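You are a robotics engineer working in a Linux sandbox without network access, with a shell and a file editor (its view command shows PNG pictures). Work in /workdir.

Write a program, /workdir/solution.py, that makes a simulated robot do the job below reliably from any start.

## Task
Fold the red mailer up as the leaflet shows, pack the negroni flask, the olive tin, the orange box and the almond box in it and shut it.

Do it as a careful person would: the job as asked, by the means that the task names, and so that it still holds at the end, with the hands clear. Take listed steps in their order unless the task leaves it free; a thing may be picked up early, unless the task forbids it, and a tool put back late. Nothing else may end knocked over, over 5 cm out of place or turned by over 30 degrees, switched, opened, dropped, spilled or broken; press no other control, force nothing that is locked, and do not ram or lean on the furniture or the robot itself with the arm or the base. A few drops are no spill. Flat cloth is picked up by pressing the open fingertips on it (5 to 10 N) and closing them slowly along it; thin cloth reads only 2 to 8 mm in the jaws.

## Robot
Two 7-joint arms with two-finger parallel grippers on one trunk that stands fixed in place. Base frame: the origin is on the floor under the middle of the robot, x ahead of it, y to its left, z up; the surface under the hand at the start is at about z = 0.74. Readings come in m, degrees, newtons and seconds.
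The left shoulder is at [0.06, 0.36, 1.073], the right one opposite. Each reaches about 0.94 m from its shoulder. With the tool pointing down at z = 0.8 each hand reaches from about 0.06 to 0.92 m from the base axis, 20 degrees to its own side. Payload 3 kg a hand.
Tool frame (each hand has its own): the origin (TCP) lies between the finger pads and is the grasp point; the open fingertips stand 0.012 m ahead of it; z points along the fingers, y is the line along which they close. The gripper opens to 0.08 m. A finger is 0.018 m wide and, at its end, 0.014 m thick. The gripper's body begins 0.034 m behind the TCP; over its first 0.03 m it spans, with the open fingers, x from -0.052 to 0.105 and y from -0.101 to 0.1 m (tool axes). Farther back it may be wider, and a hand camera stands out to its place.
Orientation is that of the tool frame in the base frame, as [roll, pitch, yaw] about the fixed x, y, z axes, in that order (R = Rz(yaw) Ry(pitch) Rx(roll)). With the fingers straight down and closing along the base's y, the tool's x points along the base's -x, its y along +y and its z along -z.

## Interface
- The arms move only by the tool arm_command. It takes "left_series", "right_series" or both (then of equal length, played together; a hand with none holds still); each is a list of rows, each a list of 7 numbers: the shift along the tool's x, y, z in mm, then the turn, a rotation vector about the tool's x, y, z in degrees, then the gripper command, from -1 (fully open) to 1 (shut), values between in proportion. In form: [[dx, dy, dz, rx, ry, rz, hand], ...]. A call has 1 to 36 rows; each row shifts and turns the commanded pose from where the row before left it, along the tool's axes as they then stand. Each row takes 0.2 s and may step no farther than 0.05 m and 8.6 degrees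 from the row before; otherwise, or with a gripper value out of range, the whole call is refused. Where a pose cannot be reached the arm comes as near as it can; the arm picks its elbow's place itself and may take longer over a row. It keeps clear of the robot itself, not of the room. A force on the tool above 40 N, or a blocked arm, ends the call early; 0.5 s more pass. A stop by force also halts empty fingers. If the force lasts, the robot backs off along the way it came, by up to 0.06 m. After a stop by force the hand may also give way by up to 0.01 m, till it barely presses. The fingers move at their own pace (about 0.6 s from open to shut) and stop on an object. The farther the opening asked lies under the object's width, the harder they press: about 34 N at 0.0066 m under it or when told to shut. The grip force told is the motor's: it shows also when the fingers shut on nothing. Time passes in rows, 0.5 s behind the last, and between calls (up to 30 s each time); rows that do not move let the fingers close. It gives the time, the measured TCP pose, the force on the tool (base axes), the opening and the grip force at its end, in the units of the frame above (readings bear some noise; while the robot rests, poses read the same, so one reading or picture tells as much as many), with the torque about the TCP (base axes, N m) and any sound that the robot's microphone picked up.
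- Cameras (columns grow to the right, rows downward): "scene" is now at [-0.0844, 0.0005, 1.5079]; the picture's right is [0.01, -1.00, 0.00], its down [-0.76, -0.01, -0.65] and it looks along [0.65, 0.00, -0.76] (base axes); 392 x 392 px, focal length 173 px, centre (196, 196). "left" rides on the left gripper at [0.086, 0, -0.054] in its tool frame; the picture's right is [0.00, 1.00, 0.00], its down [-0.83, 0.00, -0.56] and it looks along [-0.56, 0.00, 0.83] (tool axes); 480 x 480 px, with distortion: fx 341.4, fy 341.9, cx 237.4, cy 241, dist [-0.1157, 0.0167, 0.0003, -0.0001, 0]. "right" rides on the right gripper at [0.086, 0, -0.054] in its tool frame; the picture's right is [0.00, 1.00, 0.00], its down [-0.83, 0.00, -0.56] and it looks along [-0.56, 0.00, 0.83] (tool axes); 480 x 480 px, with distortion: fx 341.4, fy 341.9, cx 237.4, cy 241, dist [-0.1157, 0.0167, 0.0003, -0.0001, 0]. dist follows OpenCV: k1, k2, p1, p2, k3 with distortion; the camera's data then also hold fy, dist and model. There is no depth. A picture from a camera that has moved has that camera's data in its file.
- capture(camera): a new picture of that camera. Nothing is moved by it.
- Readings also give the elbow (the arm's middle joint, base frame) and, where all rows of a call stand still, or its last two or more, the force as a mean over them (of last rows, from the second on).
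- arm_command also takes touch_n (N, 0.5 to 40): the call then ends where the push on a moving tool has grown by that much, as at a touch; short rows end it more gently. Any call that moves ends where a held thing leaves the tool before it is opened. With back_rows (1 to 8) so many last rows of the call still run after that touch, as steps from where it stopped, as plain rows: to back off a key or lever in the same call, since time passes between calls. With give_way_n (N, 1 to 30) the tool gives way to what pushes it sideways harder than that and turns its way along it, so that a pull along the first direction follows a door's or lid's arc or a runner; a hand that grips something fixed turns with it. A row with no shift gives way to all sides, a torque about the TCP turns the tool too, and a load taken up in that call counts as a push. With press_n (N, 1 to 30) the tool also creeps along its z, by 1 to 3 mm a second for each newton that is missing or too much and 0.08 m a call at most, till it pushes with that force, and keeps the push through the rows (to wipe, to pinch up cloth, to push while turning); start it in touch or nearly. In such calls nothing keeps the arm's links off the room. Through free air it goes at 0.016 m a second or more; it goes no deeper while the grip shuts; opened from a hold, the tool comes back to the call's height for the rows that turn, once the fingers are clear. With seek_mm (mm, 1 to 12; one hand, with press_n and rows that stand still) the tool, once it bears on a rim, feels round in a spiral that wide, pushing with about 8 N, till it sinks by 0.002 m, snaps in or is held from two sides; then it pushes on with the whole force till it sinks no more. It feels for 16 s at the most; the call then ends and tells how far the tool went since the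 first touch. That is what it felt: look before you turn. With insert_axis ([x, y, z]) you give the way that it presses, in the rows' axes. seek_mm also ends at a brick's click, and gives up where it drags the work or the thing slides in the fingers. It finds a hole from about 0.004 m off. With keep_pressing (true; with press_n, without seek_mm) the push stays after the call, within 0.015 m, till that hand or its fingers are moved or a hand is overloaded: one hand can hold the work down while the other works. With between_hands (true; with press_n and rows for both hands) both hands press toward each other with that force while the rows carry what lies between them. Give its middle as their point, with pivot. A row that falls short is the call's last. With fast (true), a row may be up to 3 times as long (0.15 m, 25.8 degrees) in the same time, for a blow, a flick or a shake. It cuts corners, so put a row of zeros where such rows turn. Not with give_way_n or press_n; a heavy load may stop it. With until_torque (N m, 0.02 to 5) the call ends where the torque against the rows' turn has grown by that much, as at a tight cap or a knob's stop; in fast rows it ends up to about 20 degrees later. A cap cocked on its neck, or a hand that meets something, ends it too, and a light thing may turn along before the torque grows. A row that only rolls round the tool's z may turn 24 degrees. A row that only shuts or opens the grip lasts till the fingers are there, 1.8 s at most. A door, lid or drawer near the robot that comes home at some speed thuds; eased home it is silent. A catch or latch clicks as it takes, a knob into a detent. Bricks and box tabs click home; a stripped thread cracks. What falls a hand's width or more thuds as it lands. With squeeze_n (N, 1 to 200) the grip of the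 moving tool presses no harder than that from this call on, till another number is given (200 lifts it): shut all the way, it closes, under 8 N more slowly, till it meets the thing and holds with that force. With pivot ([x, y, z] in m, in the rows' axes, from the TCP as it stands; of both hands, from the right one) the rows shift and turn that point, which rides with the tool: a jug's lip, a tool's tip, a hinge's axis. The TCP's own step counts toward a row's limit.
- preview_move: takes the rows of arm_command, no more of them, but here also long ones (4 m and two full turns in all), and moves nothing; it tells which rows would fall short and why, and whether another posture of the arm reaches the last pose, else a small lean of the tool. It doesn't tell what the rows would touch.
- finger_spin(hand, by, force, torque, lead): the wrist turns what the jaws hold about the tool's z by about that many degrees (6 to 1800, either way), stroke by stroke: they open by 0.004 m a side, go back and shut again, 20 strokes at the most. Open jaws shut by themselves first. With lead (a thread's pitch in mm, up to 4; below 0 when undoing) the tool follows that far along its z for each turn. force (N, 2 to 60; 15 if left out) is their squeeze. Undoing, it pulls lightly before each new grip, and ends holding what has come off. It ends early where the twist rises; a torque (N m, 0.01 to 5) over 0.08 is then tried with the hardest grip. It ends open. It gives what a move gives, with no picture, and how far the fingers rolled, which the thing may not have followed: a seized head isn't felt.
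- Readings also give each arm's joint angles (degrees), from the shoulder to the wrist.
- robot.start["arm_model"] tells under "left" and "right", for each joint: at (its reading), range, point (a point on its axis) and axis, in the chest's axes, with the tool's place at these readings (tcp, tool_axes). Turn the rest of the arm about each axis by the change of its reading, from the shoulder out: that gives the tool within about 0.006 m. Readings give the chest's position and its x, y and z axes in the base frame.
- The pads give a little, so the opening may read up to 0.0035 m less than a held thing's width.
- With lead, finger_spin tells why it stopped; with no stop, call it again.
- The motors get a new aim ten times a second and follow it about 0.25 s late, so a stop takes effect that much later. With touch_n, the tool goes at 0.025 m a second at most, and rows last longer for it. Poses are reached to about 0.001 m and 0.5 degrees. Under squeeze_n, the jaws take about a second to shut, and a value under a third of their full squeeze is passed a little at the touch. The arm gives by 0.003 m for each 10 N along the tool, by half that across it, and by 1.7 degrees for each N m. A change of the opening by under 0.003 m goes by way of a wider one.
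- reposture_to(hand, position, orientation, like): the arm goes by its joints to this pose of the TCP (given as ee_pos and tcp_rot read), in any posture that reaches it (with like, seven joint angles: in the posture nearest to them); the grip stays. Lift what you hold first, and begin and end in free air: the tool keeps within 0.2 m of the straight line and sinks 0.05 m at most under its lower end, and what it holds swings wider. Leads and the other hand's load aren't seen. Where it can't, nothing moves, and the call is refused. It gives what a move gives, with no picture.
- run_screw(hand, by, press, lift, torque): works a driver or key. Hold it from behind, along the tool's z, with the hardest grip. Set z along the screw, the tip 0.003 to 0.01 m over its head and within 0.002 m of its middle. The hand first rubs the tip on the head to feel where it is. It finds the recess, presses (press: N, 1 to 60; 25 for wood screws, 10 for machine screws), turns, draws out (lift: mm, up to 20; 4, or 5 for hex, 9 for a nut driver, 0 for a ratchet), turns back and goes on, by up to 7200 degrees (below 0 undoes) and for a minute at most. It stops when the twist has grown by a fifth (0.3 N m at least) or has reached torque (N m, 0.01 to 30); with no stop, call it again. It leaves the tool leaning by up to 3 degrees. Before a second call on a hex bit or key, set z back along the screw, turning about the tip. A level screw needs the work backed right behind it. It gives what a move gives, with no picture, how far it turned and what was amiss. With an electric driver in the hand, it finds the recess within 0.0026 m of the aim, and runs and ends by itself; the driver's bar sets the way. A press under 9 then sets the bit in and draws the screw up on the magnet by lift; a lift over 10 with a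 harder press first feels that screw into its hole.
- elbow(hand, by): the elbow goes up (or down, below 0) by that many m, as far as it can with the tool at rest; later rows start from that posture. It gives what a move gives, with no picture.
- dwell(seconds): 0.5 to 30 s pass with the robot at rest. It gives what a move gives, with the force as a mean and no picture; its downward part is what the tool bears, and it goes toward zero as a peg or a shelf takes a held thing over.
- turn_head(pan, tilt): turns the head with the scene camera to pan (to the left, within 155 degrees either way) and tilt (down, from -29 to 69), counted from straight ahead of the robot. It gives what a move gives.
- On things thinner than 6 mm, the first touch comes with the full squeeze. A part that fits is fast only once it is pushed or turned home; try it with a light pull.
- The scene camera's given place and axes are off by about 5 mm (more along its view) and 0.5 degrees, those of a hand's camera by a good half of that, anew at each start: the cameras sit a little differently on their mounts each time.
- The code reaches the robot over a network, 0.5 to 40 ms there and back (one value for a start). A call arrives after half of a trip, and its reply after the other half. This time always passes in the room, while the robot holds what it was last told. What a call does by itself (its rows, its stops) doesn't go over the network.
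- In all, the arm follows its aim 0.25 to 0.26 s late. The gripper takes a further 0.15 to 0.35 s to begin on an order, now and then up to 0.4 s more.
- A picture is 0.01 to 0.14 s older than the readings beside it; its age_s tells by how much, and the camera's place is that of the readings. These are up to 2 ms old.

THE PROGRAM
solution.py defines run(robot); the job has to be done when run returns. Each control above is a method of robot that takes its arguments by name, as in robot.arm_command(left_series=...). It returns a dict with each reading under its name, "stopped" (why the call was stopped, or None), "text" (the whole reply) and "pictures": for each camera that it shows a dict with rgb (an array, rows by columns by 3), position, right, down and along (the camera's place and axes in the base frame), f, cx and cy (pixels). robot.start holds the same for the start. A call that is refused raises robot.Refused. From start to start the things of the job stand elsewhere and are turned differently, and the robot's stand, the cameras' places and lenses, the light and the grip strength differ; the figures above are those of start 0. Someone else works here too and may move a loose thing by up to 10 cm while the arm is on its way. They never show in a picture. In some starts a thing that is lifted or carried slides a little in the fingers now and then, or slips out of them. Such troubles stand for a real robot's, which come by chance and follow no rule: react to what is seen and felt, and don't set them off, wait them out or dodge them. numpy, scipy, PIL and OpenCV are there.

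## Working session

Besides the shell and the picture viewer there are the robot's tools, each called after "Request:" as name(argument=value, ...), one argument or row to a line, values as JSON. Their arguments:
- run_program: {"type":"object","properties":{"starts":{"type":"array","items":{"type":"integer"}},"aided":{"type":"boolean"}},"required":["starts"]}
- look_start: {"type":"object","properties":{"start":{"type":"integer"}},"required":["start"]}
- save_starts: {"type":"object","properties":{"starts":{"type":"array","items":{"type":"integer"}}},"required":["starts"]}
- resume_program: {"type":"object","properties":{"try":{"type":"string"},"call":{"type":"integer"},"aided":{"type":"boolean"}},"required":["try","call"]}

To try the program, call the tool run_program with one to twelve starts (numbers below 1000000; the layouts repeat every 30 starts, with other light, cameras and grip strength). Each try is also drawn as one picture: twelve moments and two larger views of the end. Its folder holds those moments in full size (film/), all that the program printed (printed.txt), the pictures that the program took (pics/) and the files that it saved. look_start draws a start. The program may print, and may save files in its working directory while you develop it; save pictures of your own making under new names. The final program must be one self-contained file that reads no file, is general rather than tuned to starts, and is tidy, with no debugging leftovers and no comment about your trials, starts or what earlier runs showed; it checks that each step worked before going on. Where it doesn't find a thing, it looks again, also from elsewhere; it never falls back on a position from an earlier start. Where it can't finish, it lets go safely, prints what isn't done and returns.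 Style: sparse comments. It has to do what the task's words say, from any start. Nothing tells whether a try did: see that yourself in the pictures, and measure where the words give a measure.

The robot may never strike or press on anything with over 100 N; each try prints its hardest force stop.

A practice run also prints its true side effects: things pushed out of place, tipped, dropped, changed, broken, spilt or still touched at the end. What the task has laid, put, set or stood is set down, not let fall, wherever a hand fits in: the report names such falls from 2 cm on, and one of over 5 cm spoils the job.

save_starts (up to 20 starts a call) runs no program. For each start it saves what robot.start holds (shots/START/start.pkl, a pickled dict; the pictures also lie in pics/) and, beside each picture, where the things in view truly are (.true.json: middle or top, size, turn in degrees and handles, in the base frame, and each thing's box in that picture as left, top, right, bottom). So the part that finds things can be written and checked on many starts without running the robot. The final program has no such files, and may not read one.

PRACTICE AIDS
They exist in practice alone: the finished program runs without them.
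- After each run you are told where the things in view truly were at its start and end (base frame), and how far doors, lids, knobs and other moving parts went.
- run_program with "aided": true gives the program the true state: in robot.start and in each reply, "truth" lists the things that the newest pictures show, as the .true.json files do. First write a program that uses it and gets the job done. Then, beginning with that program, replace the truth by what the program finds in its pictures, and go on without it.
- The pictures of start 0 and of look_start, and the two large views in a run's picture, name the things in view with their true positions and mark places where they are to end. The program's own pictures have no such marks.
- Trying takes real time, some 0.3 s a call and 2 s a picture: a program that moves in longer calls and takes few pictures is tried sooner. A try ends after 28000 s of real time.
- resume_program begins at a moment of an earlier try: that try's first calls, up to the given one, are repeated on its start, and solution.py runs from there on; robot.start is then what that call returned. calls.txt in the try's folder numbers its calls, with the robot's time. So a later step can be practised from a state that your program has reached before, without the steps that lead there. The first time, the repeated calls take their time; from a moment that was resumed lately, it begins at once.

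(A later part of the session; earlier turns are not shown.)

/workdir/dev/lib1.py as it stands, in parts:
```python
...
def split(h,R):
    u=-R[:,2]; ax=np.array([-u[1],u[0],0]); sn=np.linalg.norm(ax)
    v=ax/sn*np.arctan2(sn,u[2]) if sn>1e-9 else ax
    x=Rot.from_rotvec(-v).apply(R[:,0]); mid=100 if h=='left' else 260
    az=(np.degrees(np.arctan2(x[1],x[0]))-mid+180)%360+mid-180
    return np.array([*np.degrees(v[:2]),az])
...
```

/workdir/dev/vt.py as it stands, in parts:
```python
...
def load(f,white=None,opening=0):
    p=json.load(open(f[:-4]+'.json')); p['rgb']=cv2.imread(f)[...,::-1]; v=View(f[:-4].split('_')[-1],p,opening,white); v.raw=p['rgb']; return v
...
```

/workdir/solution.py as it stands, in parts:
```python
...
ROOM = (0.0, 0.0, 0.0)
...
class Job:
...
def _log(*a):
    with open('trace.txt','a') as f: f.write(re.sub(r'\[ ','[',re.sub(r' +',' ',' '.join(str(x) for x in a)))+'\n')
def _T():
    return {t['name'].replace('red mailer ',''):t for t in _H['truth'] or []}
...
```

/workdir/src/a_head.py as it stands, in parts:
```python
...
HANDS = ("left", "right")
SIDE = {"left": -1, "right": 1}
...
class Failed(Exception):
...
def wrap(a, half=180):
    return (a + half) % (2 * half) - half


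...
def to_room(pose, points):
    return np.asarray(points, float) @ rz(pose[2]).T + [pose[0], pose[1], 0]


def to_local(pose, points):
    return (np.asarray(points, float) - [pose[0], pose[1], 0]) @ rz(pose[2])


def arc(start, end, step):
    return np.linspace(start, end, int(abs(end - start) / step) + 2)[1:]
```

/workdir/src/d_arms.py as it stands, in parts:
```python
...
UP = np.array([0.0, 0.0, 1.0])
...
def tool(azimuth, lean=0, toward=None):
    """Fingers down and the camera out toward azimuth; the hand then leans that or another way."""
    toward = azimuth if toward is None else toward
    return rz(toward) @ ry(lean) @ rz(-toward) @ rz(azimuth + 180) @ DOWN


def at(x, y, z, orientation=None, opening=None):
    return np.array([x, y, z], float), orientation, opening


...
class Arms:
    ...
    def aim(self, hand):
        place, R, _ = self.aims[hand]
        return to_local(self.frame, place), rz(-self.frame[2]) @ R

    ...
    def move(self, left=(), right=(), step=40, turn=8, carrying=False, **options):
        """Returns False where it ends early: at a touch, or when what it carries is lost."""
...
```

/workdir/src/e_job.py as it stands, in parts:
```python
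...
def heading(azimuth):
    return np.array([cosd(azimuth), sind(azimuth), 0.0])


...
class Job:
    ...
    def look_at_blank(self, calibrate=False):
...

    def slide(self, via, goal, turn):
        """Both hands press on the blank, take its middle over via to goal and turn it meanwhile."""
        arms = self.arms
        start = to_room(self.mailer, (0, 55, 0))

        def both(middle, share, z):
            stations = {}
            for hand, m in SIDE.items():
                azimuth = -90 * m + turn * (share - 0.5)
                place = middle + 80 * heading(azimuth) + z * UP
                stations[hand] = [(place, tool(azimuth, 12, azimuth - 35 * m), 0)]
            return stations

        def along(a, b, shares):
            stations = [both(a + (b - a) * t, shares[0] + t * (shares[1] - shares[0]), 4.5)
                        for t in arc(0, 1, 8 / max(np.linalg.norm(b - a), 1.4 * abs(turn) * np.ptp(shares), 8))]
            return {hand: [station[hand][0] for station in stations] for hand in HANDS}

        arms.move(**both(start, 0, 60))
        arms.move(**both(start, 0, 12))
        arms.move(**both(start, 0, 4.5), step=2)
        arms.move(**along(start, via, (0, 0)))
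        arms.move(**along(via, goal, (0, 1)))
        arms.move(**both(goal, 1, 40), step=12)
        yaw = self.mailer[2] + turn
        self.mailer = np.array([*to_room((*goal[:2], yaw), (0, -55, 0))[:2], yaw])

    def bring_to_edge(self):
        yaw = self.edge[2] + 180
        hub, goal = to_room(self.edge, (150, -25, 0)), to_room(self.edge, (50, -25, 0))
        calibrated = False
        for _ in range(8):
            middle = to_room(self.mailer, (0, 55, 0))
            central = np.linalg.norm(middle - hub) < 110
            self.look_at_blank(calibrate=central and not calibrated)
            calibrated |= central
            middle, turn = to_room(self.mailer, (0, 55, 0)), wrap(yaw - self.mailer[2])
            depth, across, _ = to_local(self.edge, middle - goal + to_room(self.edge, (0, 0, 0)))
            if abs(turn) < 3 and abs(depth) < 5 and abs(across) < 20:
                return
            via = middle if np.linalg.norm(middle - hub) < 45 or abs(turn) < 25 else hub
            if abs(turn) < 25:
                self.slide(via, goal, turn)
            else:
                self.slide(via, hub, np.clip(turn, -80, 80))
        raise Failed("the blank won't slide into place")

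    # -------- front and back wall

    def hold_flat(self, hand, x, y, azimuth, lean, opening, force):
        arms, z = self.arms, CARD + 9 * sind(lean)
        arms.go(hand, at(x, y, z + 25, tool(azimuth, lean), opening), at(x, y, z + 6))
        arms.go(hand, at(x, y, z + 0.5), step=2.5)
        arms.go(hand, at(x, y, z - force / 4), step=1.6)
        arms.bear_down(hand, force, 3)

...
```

View /workdir/dev/v.png

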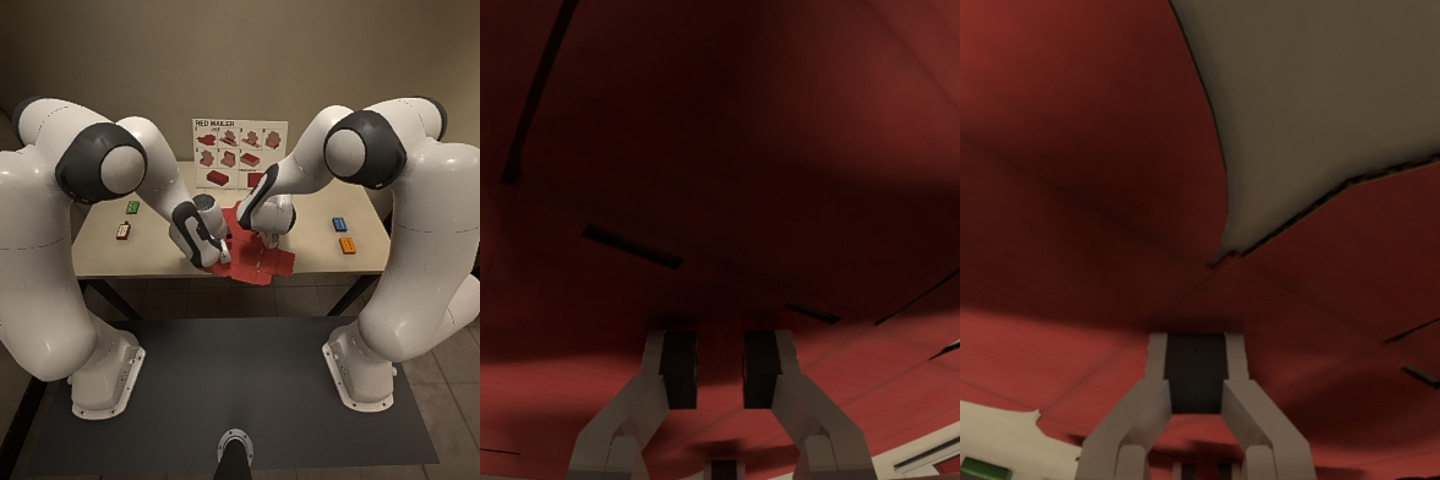

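```bash
cd /workdir && grep -n "^def " dev/lib1.py | tr '\n' ' '; echo; tail -14 runs/068*/calls.txt | cut -c1-300; cat dev/arm.py
```

```text
4:def Rx(a): return Rot.from_euler('x',a,degrees=True).as_matrix() 5:def Ry(a): return Rot.from_euler('y',a,degrees=True).as_matrix() 6:def Rz(a): return Rot.from_euler('z',a,degrees=True).as_matrix() 7:def sind(a): return np.sin(np.radians(a)) 8:def cosd(a): return np.cos(np.radians(a)) 13:def run(robot): 18:def log(*a): 20:def tool(az,lean=0,toward=0): 23:def split(h,R): 29:def join(a): return Rot.from_rotvec([a[0],a[1],0],degrees=True).as_matrix()@Rz(a[2]+180)@DOWN 126:def fit_flat(b): 131:def meanF(b,h): 133:def two(cA,cB,lean,inward,stalk_in=False): 141:def wallpose(th,r,X=0,off=0,az=180,Y0=-59,z0=1.5): 145:def wrap(a): return (a+180)%360-180 146:def drag(b,x,y,yaw,dz=2.0,step=8,n=4): 164:def G(w): return 1-w/40 165:def fork(phi,g,Y,z,X=-35,az=180): 168:def preview(b,h,*way,step=45,ang=8): 173:def pushf(th,r,ln,X=0,g=-1): 177:def pushw(s,th,r,ln,X,g): 181:def hold(b,h,x,y,R,g,ln,F=20): 184:def unhold(b,h): 186:def arc(a,c,st=7): return np.linspace(a,c,int(abs(c-a)/st)+2)[1:] 187:def dirv(a): return np.array([cosd(a),sind(a),0.]) 189:def flap(c,az,th,r,ln,g=1): 193:def carry(b,h,x,y,yaw,step=25,ang=5): 197:def pinch(b,h,X,az,z=27,ln=0,tw=0): 200:def unpinch(b,h,up=60): 202:def wing(b,s,top): 215:def ramp(c,az,th,R,d,ln): 220:def turn(p,R,c,Q,d=(0,0,0)): return np.array(c)+Q@(p-c)+d,Q@R 222:def backwall(b,top=150,X=-40): 228:def backwall2(b,top=150,X=-40): 239:def mir(m,az): return az if m>0 else 180-az 240:def earpose(m,s,psi,r,az,ln,z): 243:def ears(b,m,top=128): 256:def sidep(m,X,Y,z,ln,w): return (m*X,Y,z),tool(mir(m,180),ln,mir(m,0)),G(w) 257:def ears2(b,m,Xe=80,ln=58,z=27): 265:def lifted(b,h,p0,R0,m,z,rx,ry): 267:def ears3(b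,m,Xe=82,ln=58,z=27): 277:def sideflap(b,m): 283:def peg(m,th,ph,r,ln,az,Y=-10,w=0): 290:def ears3(b,m,Xe=70,ln=61,z=27): 300:def wallto(b,o,p0,R0,th,dz=0): return turn(p0,R0,np.array([0,-59,1.5]),Rx(90-th),(0,0,dz)) 301:def sideflap(b,m): 311:def nip(m,X,z,ln,w,Y=-5): 314:def fit_flat2(b): 317:def rollover(b,m): 330:def resync(b,h): b.cmd[h]=b.meas(h); b.dump() 331:def nudge(b,m): 334:def heard(b): return [l for l in b.r['text'].split('\n') if l.startswith('heard')] 335:def rollover(b,m): 354:def seat(b,m): 367:def pack(b,h,name,X,z0): 377:def holdA(b,h,F=20): 380:def leaveA(b,h): 383:def wingfold(b,m): 391:def tuckfold(b,m=1): 400:def shut(b,h='right',lam=12,X=0): 416:def shut(b,h='right',lam=10,X=0,gap=50): 433:def shut(b,m=1,dy=0): 448:def bear(b,h,F,d=(0,0,-1),most=12): 455:def shut(b,m=1,dy=0): 471:def flappath(th,gap,r=38): 475:def tuckfold(b,m=1,top=112,gap=52): 484:def wingfold(b,m,gap=54): 493:def shut(b,m=1,lam=10,gap=50): 
70 89.2 s capture
71 89.3 s capture
72 94.2 s arm_command
73 95.3 s arm_command
74 96.8 s arm_command
75 99.0 s arm_command
76 100.6 s arm_command
77 100.6 s capture
78 100.6 s capture
79 100.7 s capture
80 102.3 s arm_command
81 106.4 s arm_command
82 107.9 s arm_command
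83 112.0 s arm_command
import pickle,numpy as np,sys
sys.path.insert(0,'/workdir/dev')
from lib1 import *
S=pickle.load(open('/workdir/shots/11/start.pkl','rb'))
def rod(a,t):
    K=np.array([[0,-a[2],a[1]],[a[2],0,-a[0]],[-a[1],a[0],0]]); return np.eye(3)+np.sin(t)*K+(1-np.cos(t))*K@K
def fk(h,q):
    m=S['arm_model'][h]; R=np.eye(3); t=np.array([0,0,1.073]); P=[];A=[]
    for p,a,q0,qi in zip(np.array(m['point']),np.array(m['axis']),m['at'],q):
        a=a/np.linalg.norm(a); P.append(R@p+t); A.append(R@a)
        r=rod(a,np.radians(qi-q0)); t=t+R@(p-r@p); R=R@r
    return R@np.array(m['tcp'])+t, R@np.array(m['tool_axes']).T, np.array(P),np.array(A)
def ik(h,p,R,q=None,it=150,null=0.1):
    m=S['arm_model'][h]; rg=np.array(m['range']); home=np.array(m['at']); q=home.copy() if q is None else np.array(q,float)
    for i in range(it):
        x,Q,P,A=fk(h,q); e=np.r_[p-x,0.3*Rot.from_matrix(R@Q.T).as_rotvec()]
        J=np.vstack([np.cross(A,x-P).T,0.3*A.T]); Ji=J.T@np.linalg.inv(J@J.T+1e-4*np.eye(6))
        u=(q-rg.mean(1))/(rg[:,1]-rg[:,0])*2
        d=Ji@e-(np.eye(7)-Ji@J)@(u**7*0.5+0.1*np.radians(q-home)*[1,0,1,0,.3,0,0])*(null if i<it-15 else 0)
        d*=min(1,0.2/np.abs(d).max()); q=np.clip(q+np.degrees(d),rg[:,0],rg[:,1])
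    return q,np.linalg.norm(e)*1000,P
def chk(h,tip,R,q=None,tag=''):
    q,e,P=ik(h,np.array(tip)/1000-R[:,2]*.012,R,q); rg=np.array(S['arm_model'][h]['range'])
    print(tag,h,np.round(q).astype(int),'err %.0f'%e,'margin %.0f'%np.minimum(q-rg[:,0],rg[:,1]-q).min(),'elbow',np.round(P[3],2),'wrist',np.round(P[4],2)); return q
if __name__=='__main__':
    for x in (330,400,470):
      for y in (0,-100):
        for ln in (45,60,-40):
            chk('left',(x,y,740),tool(90,ln,180),tag=(x,y,ln))
def manifold(h,tip,R,n=14,seed=0):
    rs=np.random.RandomState(seed); rg=np.array(S['arm_model'][h]['range']); out=[]
    for i in range(n):
        q0=np.array([rs.uniform(-70,70),rs.uniform(0,50),rs.uniform(-70,70),140,rs.uniform(-130,130),rs.uniform(-20,60),rs.uniform(-150,60)])
        q,e,P=ik(h,np.array(tip)/1000-R[:,2]*.012,R,q0,it=60,null=0.05)
        if e<1: out.append((np.minimum(q-rg[:,0],rg[:,1]-q).min(),q))
    return sorted(out,key=lambda t:-t[0])
```

```bash
cd /workdir && sed -n 131,166p dev/lib1.py; python3 -c "
import pickle
S=pickle.load(open('shots/11/start.pkl','rb'))
print(S['arm_model']['left']['range'], S['arm_model']['left']['at'])"; grep -l "drag(" runs/0[3-6]*/solution.py | wc -l; for f in runs/0{2,3,4}*/solution.py; do grep -H "drag(b,[0-9]" $f | tail -1 | cut -c1-260; done | tail -8
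```

```text
def meanF(b,h):
    b.go(h,(None,),(None,),(None,),(None,),(None,)); return b.force(h)
def two(cA,cB,lean,inward,stalk_in=False):
    """pose whose fingertips' inner lower edges lie at cA and cB"""
    cA=np.array(cA,float); cB=np.array(cB,float); u=(cA-cB)/np.linalg.norm(cA-cB)
    i=np.array(inward,float); i=i-u*(i@u); i/=np.linalg.norm(i)
    up=np.cross(u,i); up*=np.sign(up[2])
    f=i*cosd(lean)+up*sind(lean); z=i*sind(lean)-up*cosd(lean)
    x=f if stalk_in else -f
    return (cA+cB)/2-9*f, np.stack([x,np.cross(z,x),z],1)
def wallpose(th,r,X=0,off=0,az=180,Y0=-59,z0=1.5):
    """hand along the front wall at angle th, tips r from the crease, off toward the outer face"""
    u=np.array([0,-cosd(th),sind(th)]); n=np.array([0,-sind(th),-cosd(th)])
    return np.array([X,Y0,z0])+r*u+off*n, tool(az,90-th,-90)
def wrap(a): return (a+180)%360-180
def drag(b,x,y,yaw,dz=2.0,step=8,n=4):
    """truth-aided two-handed drag of the flat blank"""
    for it in range(n):
        b.cap('scene'); m=b.T()['red mailer']; c=np.array([*m['centre'][:2],0])*1000; a0=m['yaw']
        da=wrap(yaw-a0); c0=c+Rz(a0)@[0,55,0]; c1=np.array([x,y,0])+Rz(yaw)@[0,55,0]
        log('drag',np.round(c),a0,'left',np.round(c1-c0),da)
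        if abs(da)<1.6 and np.linalg.norm(c1-c0)<5: break
        da=np.clip(da,-70,70); b.frame(0,0,0)
        def way(h,t,z):
            s=1 if h=='left' else -1; az=90*s+da*(t-0.5)
            return (c0+(c1-c0)*t+80*np.array([cosd(az),sind(az),0])+[0,0,z],tool(az,12,az+35*s),1)
        z0=3.2+9*sind(10)+14*sind(7)
        both=lambda ts,z,**k: b.move(**{h:[way(h,t,z) for t in ts] for h in ('left','right')},**k)
        if b.tip('left')[0][2]>100: both([0],100)
        both([0],z0+5); both([0],z0+1,step=3); both([0],z0-dz,step=1.5); b.st('press')
        N=int(max(abs(da)*80/57,np.linalg.norm(c1-c0))/step)+1
        both(np.linspace(0,1,N+1)[1:],z0-dz); b.st('end'); both([1],25)
    b.cap('scene'); b.sync()
def G(w): return 1-w/40
def fork(phi,g,Y,z,X=-35,az=180):
    """upper finger's inner tip corner at (Y,z)"""
[[-164.0, 164.0], [-99.0, 99.0], [-164.0, 164.0], [6.0, 174.0], [-164.0, 164.0], [-33.0, 179.0], [-209.0, 119.0]] [10.68, 2.1, 5.06, 122.04, -0.22, 55.88, 15.88]
47
runs/020_start11/solution.py:    drag(b,383,-16,-90)
runs/024_start11/solution.py:    drag(b,383,30,-180,n=6)
```

```bash
cd /workdir && python3 - <<'E'
import json,glob
z=[]
for f in sorted(glob.glob('shots/*/pics/*scene.true.json')):
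    d=json.load(open(f)); d=d if isinstance(d,list) else d.get('things',d)
    for t in d:
        if t['name']=='red mailer': z.append((int(f.split('/')[1]),round(t['centre'][0]*1000),round(t['centre'][1]*1000),t['centre'][2],t['yaw']))
print(sorted(z))
E
python3 - <<'E'
import re
p='/workdir/src/e_job.py'; s=open(p).read()
a=s.index("    def slide(self"); b=s.index("    # -------- front and back wall")
s=s[:a]+'''    def slide(self, via, goal, turn):
        """Both hands press on the blank, take its middle over via to goal and turn it meanwhile."""
        arms = self.arms
        start = to_room(self.mailer, (0, 55, 0))

        def both(*course):
            ways = {hand: [] for hand in HANDS}
            for (middle, share, z), (hand, m) in itertools.product(course, SIDE.items()):
                azimuth = -90 * m + turn * (share - 0.5)
                place = middle + 75 * heading(azimuth) + z * UP
                ways[hand].append((place, tool(azimuth, 12, azimuth + 35 * m), 0))
            return ways

        arms.move(**both((start, 0, 60), (start, 0, 14)))
        arms.move(**both((start, 0, 3)), step=2)
        try:
            arms.move(**both((via, 0, 3)), step=8)
            longest = max(np.linalg.norm(goal - via), 1.7 * abs(turn), 8)
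            arms.move(**both(*[(via + (goal - via) * t, t, 3) for t in arc(0, longest, 7) / longest]))
            yaw = self.mailer[2] + turn
            self.mailer = np.array([*to_room((*goal[:2], yaw), (0, -55, 0))[:2], yaw])
        except Failed as error:
            print(f"Sliding was cut short: {error}")
        arms.move(**{hand: [at(*arms.aim(hand)[0][:2], 40)] for hand in HANDS}, step=12)

    def bring_to_edge(self):
        yaw = self.edge[2] + 180
        hub = to_room(self.edge, (max(150, 530 - self.edge[0]), -25, 0))
        goal = to_room(self.edge, (50, -25, 0))
        calibrated = False
        for _ in range(8):
            middle = to_room(self.mailer, (0, 55, 0))
            central = np.linalg.norm(middle - hub) < 110
            self.look_at_blank(calibrate=central and not calibrated)
            calibrated |= central
            middle, turn = to_room(self.mailer, (0, 55, 0)), wrap(yaw - self.mailer[2])
            depth, across, _ = to_local(self.edge, middle) - to_local(self.edge, goal)
            if abs(turn) < 3 and abs(depth) < 5 and abs(across) < 20:
                return
            if abs(turn) < 25:
                self.slide(middle, goal, turn)
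            else:
                self.slide(hub, hub, np.clip(turn, -70, 70))
        raise Failed("the blank won't slide into place")

'''+s[b:]
open(p,'w').write(s)
E
dev/b 4 068 2
```

```text
[(0, 696, -77, 0.741, 114.0), (1, 524, 119, 0.741, -124.0), (2, 454, -107, 0.741, -91.0), (3, 534, -81, 0.741, -38.0), (4, 663, 60, 0.741, 74.0), (5, 530, -36, 0.741, 153.0), (6, 598, -64, 0.741, -114.0), (7, 668, -166, 0.741, -3.0), (8, 597, -49, 0.741, -116.0), (9, 558, -69, 0.741, -113.0), (10, 577, 24, 0.741, -122.0), (11, 482, -16, 0.741, -97.0), (12, 505, 55, 0.741, -107.0), (13, 539, 25, 0.741, -110.0), (14, 511, -52, 0.741, -86.0), (15, 494, -79, 0.741, -89.0), (16, 484, -66, 0.741, -89.0), (17, 614, -158, 0.741, -89.0), (18, 525, -13, 0.741, -118.0), (19, 624, -98, 0.741, 138.0), (20, 550, 12, 0.741, -118.0), (21, 565, -113, 0.741, -109.0), (22, 557, -22, 0.741, -168.0), (23, 539, -25, 0.741, -79.0), (24, 545, -141, 0.741, -107.0), (25, 582, -57, 0.741, -54.0), (26, 697, -198, 0.741, 81.0), (27, 537, -193, 0.741, -79.0), (28, 553, 53, 0.741, -89.0), (29, 465, 74, 0.741, -83.0)]resume at call 62
```

Request:
resume_program(
  try="068_start11",
  call=62,
  aided=true,
)

```text
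start 11: the program ran to its end; ended at 246 s after 114 calls; force stops 4, the hardest at 40 N; side effects: none; picture: runs/069_start11/film.png
truly, at the start (base frame, m): red mailer middle [0.482, -0.016, 0.741], turned -97.0 degrees; negroni flask middle [0.531, 0.361, 0.749], turned -60.0 degrees; red mailer inside top [0.486, -0.017, 0.743], turned -97.0 degrees; olive tin middle [0.663, 0.245, 0.749], turned -61.0 degrees; orange box middle [0.517, -0.364, 0.749], turned -146.0 degrees; almond box middle [0.693, -0.383, 0.75], turned -96.0 degrees; red mailer right back ear middle [0.554, -0.147, 0.741], turned to 0.0 degrees (shut 90.0, open 0.0); red mailer right lid wing middle [0.645, -0.145, 0.741], turned to 0.0 degrees (shut 90.0, open 0.0); red mailer left inner wall middle [0.505, 0.175, 0.741], turned to 0.0 degrees (shut 90.0, open 0.0); red mailer left wall top middle [0.501, 0.143, 0.741], turned to 0.0 degrees (shut 90.0, open 0.0); red mailer right inner wall middle [0.459, -0.208, 0.741], turned to 0.0 degrees (shut 90.0, open 0.0); red mailer right wall top middle [0.463, -0.176, 0.741], turned to 0.0 degrees (shut 90.0, open 0.0); red mailer left back ear middle [0.583, 0.093, 0.741], turned to 0.0 degrees (shut 90.0, open 0.0); red mailer right outer wall middle [0.467, -0.144, 0.741], turned to -0.0 degrees (shut 90.0, open 0.0); red mailer left outer wall middle [0.497, 0.111, 0.741], turned to -0.0 degrees (shut 90.0, open 0.0); red mailer left lid wing middle [0.67, 0.07, 0.741], turned to 0.0 degrees (shut 90.0, open 0.0)
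truly, at the end (base frame, m): red mailer middle [0.428, 0.127, 0.742], turned 179.0 degrees; negroni flask middle [0.535, 0.456, 0.749], turned 1.0 degrees; red mailer inside top [0.428, 0.123, 0.743], turned 179.0 degrees; olive tin middle [0.667, 0.454, 0.749], turned 1.0 degrees; orange box middle [0.441, -0.455, 0.749], turned -180.0 degrees; almond box middle [0.552, -0.455, 0.75], turned -180.0 degrees; red mailer left lid wing middle [0.536, 0.056, 0.859], turned to 1.0 degrees (shut 90.0, open 0.0); red mailer left front ear middle [0.549, 0.194, 0.769], turned to -10.7 degrees (shut 90.0, open 0.0); red mailer tuck flap middle [0.427, 0.051, 0.941], turned to 0.8 degrees (shut 90.0, open 0.0); red mailer front wall middle [0.429, 0.191, 0.77], turned to 79.9 degrees (shut 90.0, open 0.0); red mailer lid middle [0.427, 0.057, 0.858], turned to 0.9 degrees (shut 90.0, open 0.0); red mailer left outer wall middle [0.556, 0.125, 0.742], turned to -0.2 degrees (shut 90.0, open 0.0); red mailer left wall top middle [0.589, 0.125, 0.742], turned to 0.5 degrees (shut 90.0, open 0.0); red mailer left back ear middle [0.547, 0.055, 0.769], turned to -19.1 degrees (shut 90.0, open 0.0); red mailer left inner wall middle [0.621, 0.125, 0.742], turned to 0.7 degrees (shut 90.0, open 0.0); red mailer back wall middle [0.427, 0.065, 0.771], turned to 84.4 degrees (shut 90.0, open 0.0)
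truly, parts that move: red mailer right back ear turns from 90 (shut) to 0 (open) degrees: 0 at the start, -44 to 1.3 on the way, -44 at the end; red mailer right lid wing turns from 90 (shut) to 0 (open) degrees: 0 at the start, 0 to 1.4 on the way, 1.2 at the end; red mailer left inner wall turns from 90 (shut) to 0 (open) degrees: 0 at the start, 0 to 0.7 on the way, 0.7 at the end; red mailer left wall top turns from 90 (shut) to 0 (open) degrees: 0 at the start, -0.1 to 4.4 on the way, 0.5 at the end; red mailer right inner wall turns from 90 (shut) to 0 (open) degrees: 0 at the start, 0 to 0 on the way, -0 at the end; red mailer right wall top turns from 90 (shut) to 0 (open) degrees: 0 at the start, 0 to 0 on the way, 0 at the end; red mailer left back ear turns from 90 (shut) to 0 (open) degrees: 0 at the start, -44 to 1.3 on the way, -19.1 at the end; red mailer right outer wall turns from 90 (shut) to 0 (open) degrees: -0 at the start, -0.2 to 0.2 on the way, -0.2 at the end
Sliding was cut short: stopped in row 2 (right hand): the force on the tool passed its limit at 40 N (the readings are from after the stop); the commanded pose is now the measured one
Sliding was cut short: stopped in row 8 (left hand): the force on the tool passed its limit at 40 N (the readings are from after the stop); the commanded pose is now the measured one
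Sliding was cut short: stopped in row 9 (right hand): the force on the tool passed its limit at 40 N (the readings are from after the stop); the commanded pose is now the measured one
Sliding was cut short: stopped in row 14 (right hand): the force on the tool passed its limit at 40 N (the readings are from after the stop); the commanded pose is now the measured one
```

```bash
cd /workdir && dev/tr 069
```

```text
# runs/069_start11
== STEP 2 bring the blank to the table's edge call 63 real 82s robot 80s
64 look_at_blank:840 L[488 140 216]F[0 0 0]w0 R[490 -191 217]F[1 0 0]w0 box[482 -16 0]-97t0 
67 look_at_blank:840 L[587 143 214]F[1 -1 0]w0 R[586 -186 215]F[0 1 1]w0 box[482 -16 0]-97t0 
70 look_at_blank:840 L[537 142 215]F[0 0 0]w0 R[537 -188 215]F[-1 0 0]w0 box[482 -16 0]-97t0 
 FIT 72 q=0.97 err[-0.7 -0.6]-0.2 {} 
 FIT 72 q=0.98 err[-0.7 -0.8]-0.2 {} [0.1 1. -2.1 0.1 0.1 -0.2 0.4 0.1 1.5 0.6 0.1 0. ]
73 slide:859 L[494 39 13]F[0 0 1]w0 R[581 -85 15]F[0 0 1]w0 box[482 -16 0]-97t0 
74 slide:860 L[494 37 5]F[2 0 4]w0 R[580 -84 5]F[-3 -1 7]w0 box[483 -17 0]-97t0 
75 slide:862 L[489 36 6]F[0 0 1]w0 R[576 -86 7]F[0 -1 1]w14 box[481 -19 1]-95t0 STOP stopped in row 2 (right hand): the force on the tool passed its limit at 40 N (the reading
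76 slide:869 L[489 34 40]F[0 0 -1]w0 R[576 -87 38]F[-1 0 -1]w0 box[480 -19 1]-96t0 
77 look_at_blank:840 L[536 144 215]F[0 0 0]w0 R[536 -188 215]F[-1 0 1]w0 box[480 -19 1]-96t0 
 FIT 79 q=0.99 err[0.1 -0.6]-0.4 {} 
80 slide:859 L[493 34 15]F[-1 0 1]w0 R[580 -85 16]F[1 0 0]w0 box[480 -19 1]-96t0 
81 slide:860 L[493 36 5]F[-2 0 8]w0 R[578 -86 6]F[0 -1 6]w0 box[480 -19 0]-96t0 
82 slide:862 L[489 35 6]F[2 0 4]w0 R[574 -87 5]F[1 1 6]w0 box[476 -20 0]-96t0 
83 slide:864 L[513 47 6]F[0 -1 3]w0 R[547 -100 7]F[0 1 0]w0 box[483 -9 0]-109t0 STOP stopped in row 8 (left hand): the force on the tool passed its limit at 40 N (the readings
84 slide:869 L[513 46 41]F[0 0 1]w0 R[548 -100 40]F[0 0 -1]w0 box[483 -9 1]-109t0 
85 look_at_blank:840 L[537 141 215]F[0 0 0]w0 R[535 -188 216]F[0 0 -1]w0 box[483 -9 1]-109t0 
 FIT 87 q=0.98 err[0.7 -0.3]-0.1 {} 
88 slide:859 L[490 35 14]F[0 1 0]w0 R[578 -89 15]F[0 0 0]w0 box[483 -9 1]-109t0 
89 slide:860 L[494 35 5]F[-4 3 6]w0 R[579 -89 5]F[-1 -3 7]w0 box[484 -9 0]-109t0 
90 slide:862 L[489 35 5]F[1 0 6]w0 R[575 -88 5]F[4 -2 7]w0 box[480 -8 0]-109t0 
91 slide:864 L[523 49 6]F[0 0 2]w0 R[542 -101 6]F[0 0 0]w0 box[491 4 0]-125t0 STOP stopped in row 9 (right hand): the force on the tool passed its limit at 40 N (the reading
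92 slide:869 L[521 48 40]F[1 0 0]w0 R[543 -101 40]F[0 1 0]w0 box[491 4 1]-125t0 
93 look_at_blank:840 L[537 138 214]F[1 0 0]w0 R[535 -191 215]F[0 -1 0]w0 box[491 4 1]-125t0 
 FIT 95 q=0.96 err[0.4 -0.6]-0.2 {} 
96 slide:859 L[501 40 16]F[-1 0 1]w0 R[573 -97 14]F[0 0 0]w0 box[491 4 1]-125t0 
97 slide:860 L[503 39 5]F[-2 3 5]w0 R[572 -94 5]F[-1 -3 5]w0 box[492 4 0]-125t0 
98 slide:862 L[496 40 5]F[2 1 7]w0 R[567 -92 5]F[3 -1 5]w0 box[487 5 0]-124t0 
99 slide:864 L[562 43 5]F[1 -1 2]w0 R[502 -94 6]F[0 1 0]w0 box[509 18 0]-154t0 STOP stopped in row 14 (right hand): the force on the tool passed its limit at 40 N (the readin
100 slide:869 L[562 43 41]F[1 0 1]w0 R[502 -95 41]F[0 0 -1]w0 box[509 18 1]-154t0 
101 look_at_blank:840 L[538 137 215]F[0 0 0]w0 R[535 -193 213]F[-1 0 0]w0 box[509 18 1]-154t0 
 FIT 103 q=0.97 err[0.4 -0.3]+0.2 {} 
104 slide:859 L[515 43 15]F[0 0 0]w0 R[553 -105 14]F[0 0 0]w0 box[509 18 1]-154t0 
105 slide:860 L[518 41 5]F[-1 1 7]w0 R[550 -104 6]F[-1 -1 4]w0 box[509 18 0]-154t0 
106 slide:862 L[516 46 5]F[1 -1 7]w0 R[547 -100 5]F[2 -2 5]w0 box[507 22 0]-155t0 
107 slide:864 L[548 47 5]F[-4 1 9]w0 R[513 -99 6]F[2 -1 3]w0 box[519 24 0]-167t0 
108 slide:869 L[548 47 40]F[1 0 0]w0 R[511 -99 40]F[0 -1 -1]w0 box[519 24 1]-167t0 
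109 look_at_blank:840 L[528 140 215]F[1 -1 0]w0 R[531 -191 216]F[0 0 0]w0 box[519 24 1]-167t0 
 FIT 111 q=0.97 err[0. 0.1]-0.4 {} 
112 slide:859 L[522 44 14]F[0 -1 0]w0 R[539 -103 13]F[0 1 0]w0 box[519 24 1]-167t0 
113 slide:860 L[524 45 5]F[-2 0 4]w0 R[541 -104 6]F[-2 0 4]w0 box[519 25 0]-167t0 
114 slide:862 L[524 45 5]F[-2 1 4]w0 R[541 -104 6]F[-1 0 4]w0 box[519 25 0]-167t0 
115 slide:864 L[388 50 5]F[3 1 7]w0 R[371 -101 5]F[2 -2 7]w0 box[395 26 0]-178t0 
116 slide:869 L[388 49 40]F[1 0 0]w0 R[370 -101 40]F[0 0 0]w0 box[394 27 1]-178t0 
117 look_at_blank:840 L[429 137 218]F[0 0 0]w0 R[431 -190 216]F[0 -1 0]w0 box[394 27 1]-178t0 
 FIT 119 q=0.85 err[-0.3 -1. ]-0.0 {} 
120 slide:859 L[396 49 11]F[0 0 -1]w0 R[396 -103 14]F[0 0 0]w0 box[394 27 1]-178t0 
121 slide:860 L[395 46 5]F[1 3 6]w0 R[398 -105 5]F[-1 0 10]w0 box[394 26 0]-178t0 
122 slide:862 L[395 46 5]F[1 3 4]w0 R[398 -105 5]F[-3 -1 9]w0 box[394 26 0]-178t0 
123 slide:864 L[381 49 5]F[0 0 4]w0 R[380 -102 5]F[2 -2 6]w0 box[381 29 0]-180t0 
124 slide:869 L[379 49 39]F[0 0 0]w0 R[378 -103 38]F[0 0 -1]w0 box[380 29 1]-180t0 
125 look_at_blank:840 L[429 140 216]F[-1 0 0]w0 R[430 -190 216]F[-1 0 1]w0 box[380 29 1]-180t0 
 FIT 127 q=0.86 err[-0.3 -0.7]-0.7 {} 
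== STEP 3 fold the front wall call 128 real 204s robot 167s
129 fold_front:914 L[70 -142 58]F[0 0 1]w0 R[-9 41 59]F[-1 0 -1]w80 box[0 -1 1]-1t0 
130 hold_flat:895<fold_front:915 R[-11 15 15]F[0 0 0]w80 box[0 -1 1]-1t0 
131 hold_flat:896<fold_front:915 R[-12 15 8]F[0 -1 1]w80 box[0 -1 0]+0t0 
132 hold_flat:897<fold_front:915 R[-12 15 8]F[2 2 11]w80 box[0 -1 0]+0t0 
133 hold_flat:898<fold_front:915 R[-12 15 8]F[0 2 18]w80 box[0 -1 0]-1t0 
134 fold_front:916 L[73 -121 -19]F[1 -5 -1]w0 R[-12 15 8]F[1 3 18]w80 box[0 -1 0]+0t0 
135 fold_front:917 L[71 -44 44]F[1 -4 0]w0 R[-12 15 8]F[1 3 19]w80 box[0 -1 0]+0t0 fw=119 
136 fold_front:918 L[71 -26 30]F[-2 -5 12]w0 R[-12 15 8]F[2 3 19]w80 box[0 -1 0]+0t0 fw=144 lfe=-20 rfe=-20 
137 fold_front:919 L[72 -25 28]F[-3 -3 8]w0 R[-12 15 8]F[1 4 18]w80 box[0 0 0]+0t0 lfe=-28 rfe=-28 
138 fold_front:920 L[73 -86 47]F[0 -1 -1]w0 R[-12 15 8]F[0 3 18]w80 box[0 -1 0]+0t0 fw=82 lfe=-11 rfe=-11 
139 ease_off:902<fold_front:921 R[-13 15 12]F[1 0 0]w80 box[0 -1 0]+0t0 
140 ease_off:903<fold_front:921 R[-12 15 33]F[0 0 0]w80 box[0 -1 0]+0t0 
141 fold_front:922 L[71 -109 100]F[0 0 -1]w36 R[-62 199 191]F[0 -1 0]w0 box[0 -1 0]+0t0 
142 fold_front:923 L[-25 -62 130]F[0 1 0]w36 box[-1 2 1]+0t0 
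 FIT 144 q=0.83 err[-0.5 -1.2]+0.1 {'front': 84} 
== STEP 4 fold the back wall call 145 real 244s robot 198s
146 pinch_front:933 L[-26 -63 83]F[0 1 0]w40 box[-1 -1 1]+0t0 
147 pinch_front:934 L[-24 -62 26]F[0 0 0]w40 box[-1 -1 1]+0t0 
148 pinch_front:935 L[-25 -59 26]F[0 0 0]w12 box[0 2 1]+0t0 
149 pinch_front:936 L[-25 -59 28]F[0 0 0]w3 box[-1 0 1]+0t0 fw=90 
150 pinch_front:937 L[-25 -59 28]F[0 0 0]w3 box[-1 0 1]+0t0 
151 fold_back:965 R[-58 240 159]F[0 0 -1]w0 box[-1 0 1]+0t0 
152 carry:952 L[-25 -59 29]F[0 0 0]w3 box[-1 0 2]+0t0 
153 carry:953 L[-72 -152 31]F[0 -1 0]w3 box[-47 -93 3]-1t1 
154 carry:958 L[-25 -59 29]F[0 -1 2]w3 box[-1 0 1]-0t1 
155 fold_back:979 L[-24 -87 136]F[0 -1 -1]w3 R[-42 311 54]F[0 1 0]w0 box[1 -11 109]-0t6 fw=42 
156 fold_back:981 box[1 -11 109]-0t6 
157 fold_back:982 R[-38 264 53]F[0 0 0]w0 box[1 -11 109]-0t6 
158 fold_back:983 L[-26 -59 30]F[-1 -1 -1]w3 box[-2 -1 12]-0t9 bw=3 fw=98 l=3 
159 unpinch:942 L[-26 -58 31]F[0 -1 0]w55 box[-2 0 10]+1t10 fw=80 
160 unpinch:944 L[-27 -67 91]F[-1 -1 0]w55 box[-2 -1 10]+1t10 
161 fold_back:985 L[-148 -21 89]F[0 0 0]w30 box[-1 -4 10]+1t10 
162 hold_flat:895<fold_back:986 L[-154 -23 13]F[0 -1 1]w30 box[-2 -5 5]+1t4 l=6 
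163 hold_flat:896<fold_back:986 L[-154 -22 9]F[-1 0 4]w30 box[-2 -5 5]-0t2 
164 hold_flat:897<fold_back:986 L[-154 -22 8]F[3 -2 13]w30 box[-2 -5 3]-0t1 l=8 
165 hold_flat:898<fold_back:986 L[-154 -22 8]F[3 -3 16]w30 box[-2 -5 3]-0t1 
166 hold_flat:898<fold_back:986 L[-154 -22 8]F[6 -4 20]w30 box[-2 -5 3]-0t1 
167 fold_back:987 L[-154 -22 8]F[4 -3 18]w30 R[-41 239 113]F[0 0 -1]w0 box[-2 -5 9]-0t2 low=-3 lwt=4 l=12 tf=3 
168 fold_back:988 L[-155 -22 7]F[3 -1 17]w30 R[-40 33 41]F[1 2 3]w0 box[-2 -5 1]-0t0 bw=126 low=-0 lwt=0 l=1 
169 fold_back:989 L[-155 -22 7]F[1 -3 17]w30 R[-40 20 36]F[2 7 9]w0 box[-2 -8 0]-1t0 bw=139 lbe=-4 
170 fold_back:990 L[-155 -22 7]F[1 -2 16]w30 R[-40 12 25]F[6 2 24]w0 box[-2 -8 0]-1t0 bw=154 lbe=-44 rbe=-44 
171 fold_back:991 L[-155 -22 7]F[2 -3 17]w30 R[-41 122 166]F[-1 0 0]w0 box[-2 -8 1]-1t0 bw=84 lbe=-19 
172 ease_off:902<fold_back:992 L[-158 -23 12]F[0 0 0]w31 box[-3 -8 1]-1t0 
173 ease_off:903<fold_back:992 L[-156 -21 31]F[0 -1 -1]w31 box[-3 -8 1]-1t0 
174 fold_back:993 L[-109 -63 150]F[1 0 0]w41 R[-39 199 290]F[0 0 0]w0 box[-3 -8 1]-1t0 
 FIT 176 q=0.80 err[-0.4 0.3]-0.4 {'front': 83, 'back': 84} 
== DONE call 176 real 317s robot 246s
```

```bash
cd /workdir && sed -i 's|^python3 -c "exec|[ -n "$EXP" ] \&\& cat $EXP >> solution.py\npython3 -c "exec|' dev/b && cat > dev/x.py <<'E'

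def _exp(self):
    arms=self.arms; arms.frame=ROOM
    for lean,off,z,w in ((12,0,2.0,0),(0,0,0.5,0),(12,35,3,0),(12,0,2,30),(12,-35,3,0)):
      for turn in (-60,60):
        self.robot.capture(camera='scene'); m=_T()['red mailer']; pose=(m['centre'][0]*1000,m['centre'][1]*1000,m['yaw'])
        start=to_room(pose,(0,55,0)); goal=np.array([540,-25,0])
        _log('== try',lean,off,z,w,turn)
        def both(*course):
            ways = {hand: [] for hand in HANDS}
            for (middle, share, z), (hand, m) in itertools.product(course, SIDE.items()):
                azimuth = -90 * m + turn * (share - 0.5)
                ways[hand].append((middle + 75 * heading(azimuth) + z * UP, tool(azimuth, lean, azimuth + off * m), w))
            return ways
        arms.move(**both((start, 0, 60), (start, 0, 14)))
        arms.move(**both((start, 0, z)), step=2)
        try:
            arms.move(**both(*[(start + (goal - start) * t, t, z) for t in arc(0, 1, 1/15)]))
        except Failed as e: pass
        arms.move(**{hand: [at(*arms.aim(hand)[0][:2], 40)] for hand in HANDS}, step=12)
Job.bring_to_edge=_exp
E
EXP=dev/x.py dev/b 2 068 2
```

```text
resume at call 62
```

Request:
resume_program(
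  try="068_start11",
  call=62,
  aided=true,
)

```text
start 11: the program ran to its end; ended at 157 s after 51 calls; force stops 7, the hardest at 40 N; side effects: none; picture: runs/070_start11/film.png
truly, at the start (base frame, m): red mailer middle [0.482, -0.016, 0.741], turned -97.0 degrees; negroni flask middle [0.531, 0.361, 0.749], turned -60.0 degrees; red mailer inside top [0.486, -0.017, 0.743], turned -97.0 degrees; olive tin middle [0.663, 0.245, 0.749], turned -61.0 degrees; orange box middle [0.517, -0.364, 0.749], turned -146.0 degrees; almond box middle [0.693, -0.383, 0.75], turned -96.0 degrees; red mailer right back ear middle [0.554, -0.147, 0.741], turned to 0.0 degrees (shut 90.0, open 0.0); red mailer right lid wing middle [0.645, -0.145, 0.741], turned to 0.0 degrees (shut 90.0, open 0.0); red mailer left inner wall middle [0.505, 0.175, 0.741], turned to 0.0 degrees (shut 90.0, open 0.0); red mailer left wall top middle [0.501, 0.143, 0.741], turned to 0.0 degrees (shut 90.0, open 0.0); red mailer right inner wall middle [0.459, -0.208, 0.741], turned to 0.0 degrees (shut 90.0, open 0.0); red mailer right wall top middle [0.463, -0.176, 0.741], turned to 0.0 degrees (shut 90.0, open 0.0); red mailer left back ear middle [0.583, 0.093, 0.741], turned to 0.0 degrees (shut 90.0, open 0.0); red mailer right outer wall middle [0.467, -0.144, 0.741], turned to -0.0 degrees (shut 90.0, open 0.0); red mailer left outer wall middle [0.497, 0.111, 0.741], turned to -0.0 degrees (shut 90.0, open 0.0); red mailer left lid wing middle [0.67, 0.07, 0.741], turned to 0.0 degrees (shut 90.0, open 0.0)
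truly, at the end (base frame, m): red mailer middle [0.499, -0.052, 0.742], turned -63.0 degrees; negroni flask middle [0.535, 0.456, 0.749], turned 1.0 degrees; red mailer inside top [0.503, -0.05, 0.743], turned -63.0 degrees; olive tin middle [0.667, 0.454, 0.749], turned 1.0 degrees; orange box middle [0.441, -0.455, 0.749], turned -180.0 degrees; almond box middle [0.552, -0.455, 0.75], turned -180.0 degrees; red mailer left back ear middle [0.521, 0.096, 0.742], turned to 1.3 degrees (shut 90.0, open 0.0); red mailer right outer wall middle [0.558, -0.166, 0.742], turned to 0.0 degrees (shut 90.0, open 0.0); red mailer right back ear middle [0.632, -0.119, 0.742], turned to 0.6 degrees (shut 90.0, open 0.0); red mailer back wall middle [0.578, -0.011, 0.741], turned to 0.0 degrees (shut 90.0, open 0.0); red mailer left outer wall middle [0.44, 0.062, 0.742], turned to 0.4 degrees (shut 90.0, open 0.0); red mailer right wall top middle [0.573, -0.195, 0.742], turned to -0.0 degrees (shut 90.0, open 0.0); red mailer left lid wing middle [0.606, 0.126, 0.742], turned to 0.6 degrees (shut 90.0, open 0.0); red mailer left wall top middle [0.425, 0.091, 0.742], turned to -0.2 degrees (shut 90.0, open 0.0); red mailer right front ear middle [0.477, -0.199, 0.742], turned to 0.0 degrees (shut 90.0, open 0.0); red mailer right inner wall middle [0.588, -0.223, 0.742], turned to -0.0 degrees (shut 90.0, open 0.0)
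truly, parts that move: red mailer right back ear turns from 90 (shut) to 0 (open) degrees: 0 at the start, 0 to 0.6 on the way, 0.6 at the end; red mailer right lid wing turns from 90 (shut) to 0 (open) degrees: 0 at the start, 0 to 0.3 on the way, 0.3 at the end; red mailer left inner wall turns from 90 (shut) to 0 (open) degrees: 0 at the start, 0 to 0 on the way, -0 at the end; red mailer left wall top turns from 90 (shut) to 0 (open) degrees: 0 at the start, -0.2 to 0 on the way, -0.2 at the end; red mailer right inner wall turns from 90 (shut) to 0 (open) degrees: 0 at the start, 0 to 0 on the way, -0 at the end; red mailer right wall top turns from 90 (shut) to 0 (open) degrees: 0 at the start, 0 to 0 on the way, -0 at the end; red mailer left back ear turns from 90 (shut) to 0 (open) degrees: 0 at the start, 0 to 1.3 on the way, 1.3 at the end; red mailer right outer wall turns from 90 (shut) to 0 (open) degrees: -0 at the start, -0 to 0.1 on the way, 0 at the end
```

```bash
cd /workdir && dev/tr 070 | grep -v "40\]F\|1[345]\]F"
```

```text
# runs/070_start11
== STEP 2 bring the blank to the table's edge call 63 real 1s robot 80s
== try 12 0 2.0 0 -60
66 - L[499 42 5]F[-2 1 7]w0 R[574 -87 5]F[-2 -1 5]w0 box[482 -16 0]-97t0 
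67 - L[501 43 5]F[0 0 0]w14 R[573 -88 5]F[-1 0 2]w0 box[482 -16 0]-98t0 STOP stopped in row 2 (left hand): the force on the tool passed its limit at 40 N (the readings
== try 12 0 2.0 0 60
71 - L[575 42 5]F[-2 1 7]w0 R[500 -88 5]F[-2 -3 7]w0 box[483 -16 0]-98t0 
72 - L[526 50 5]F[0 0 1]w0 R[554 -99 5]F[1 0 1]w0 box[490 -32 0]-82t0 STOP stopped in row 13 (right hand): the force on the tool passed its limit at 40 N (the readin
== try 0 0 0.5 0 -60
76 - L[509 40 3]F[-2 0 7]w0 R[582 -89 3]F[-2 -1 9]w0 box[491 -32 0]-82t0 
77 - L[518 46 3]F[0 0 0]w0 R[573 -93 4]F[0 0 0]w0 box[489 -28 0]-85t0 STOP stopped in row 4 (left hand): the force on the tool passed its limit at 40 N (the readings
== try 0 0 0.5 0 60
81 - L[580 40 3]F[-3 2 9]w0 R[507 -87 3]F[-2 -2 9]w0 box[489 -28 0]-85t0 
82 - L[579 41 3]F[0 0 2]w0 R[509 -87 3]F[-1 1 2]w0 box[488 -29 0]-84t0 STOP stopped in row 3 (right hand): the force on the tool passed its limit at 40 N (the reading
== try 12 35 3 0 -60
86 - L[506 43 6]F[-1 -1 3]w0 R[581 -89 6]F[-1 -1 3]w0 box[489 -29 0]-84t0 
87 - L[578 42 5]F[0 2 5]w0 R[502 -91 6]F[1 -1 2]w0 box[495 -7 1]-116t0 
88 - L[579 42 41]F[-1 1 0]w0 R[502 -91 41]F[-1 -1 0]w0 box[494 -7 1]-116t0 
== try 12 35 3 0 60
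91 - L[581 34 6]F[1 0 3]w0 R[506 -97 5]F[-2 -1 7]w0 box[494 -7 1]-116t0 
92 - L[502 41 5]F[1 0 6]w0 R[577 -91 5]F[-3 -2 6]w0 box[492 -27 0]-83t0 
== try 12 0 2 30 -60
96 - L[509 44 5]F[-1 3 9]w30 R[583 -84 5]F[-4 -2 8]w30 box[492 -27 0]-83t0 
97 - L[517 45 5]F[0 0 0]w30 R[577 -88 5]F[0 0 1]w30 box[493 -25 0]-85t0 STOP stopped in row 4 (left hand): the force on the tool passed its limit at 40 N (the readings
98 - L[517 46 39]F[1 0 0]w30 R[577 -89 41]F[0 0 0]w30 box[493 -25 0]-85t0 
== try 12 0 2 30 60
101 - L[586 45 5]F[-2 -1 6]w30 R[512 -85 5]F[-1 0 6]w30 box[493 -24 0]-85t0 
102 - L[504 42 5]F[1 0 8]w30 R[578 -92 5]F[-1 -2 7]w30 box[501 -53 0]-61t0 
103 - L[502 42 39]F[0 0 0]w30 R[578 -91 41]F[0 0 0]w30 box[501 -53 1]-61t0 
== try 12 -35 3 0 -60
106 - L[512 38 5]F[-1 1 4]w0 R[587 -91 6]F[0 -1 3]w0 box[501 -53 0]-61t0 
107 - L[562 48 6]F[1 1 2]w0 R[525 -98 6]F[-1 1 3]w0 box[491 -27 0]-85t0 STOP stopped in row 14 (left hand): the force on the tool passed its limit at 40 N (the reading
== try 12 -35 3 0 60
111 - L[583 42 6]F[0 -1 4]w0 R[508 -85 6]F[2 -1 3]w0 box[491 -27 0]-85t0 
112 - L[529 50 6]F[0 -1 1]w0 R[555 -97 6]F[0 1 0]w0 box[499 -52 0]-63t0 STOP stopped in row 13 (left hand): the force on the tool passed its limit at 40 N (the reading
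== DONE call 113 real 117s robot 157s
```

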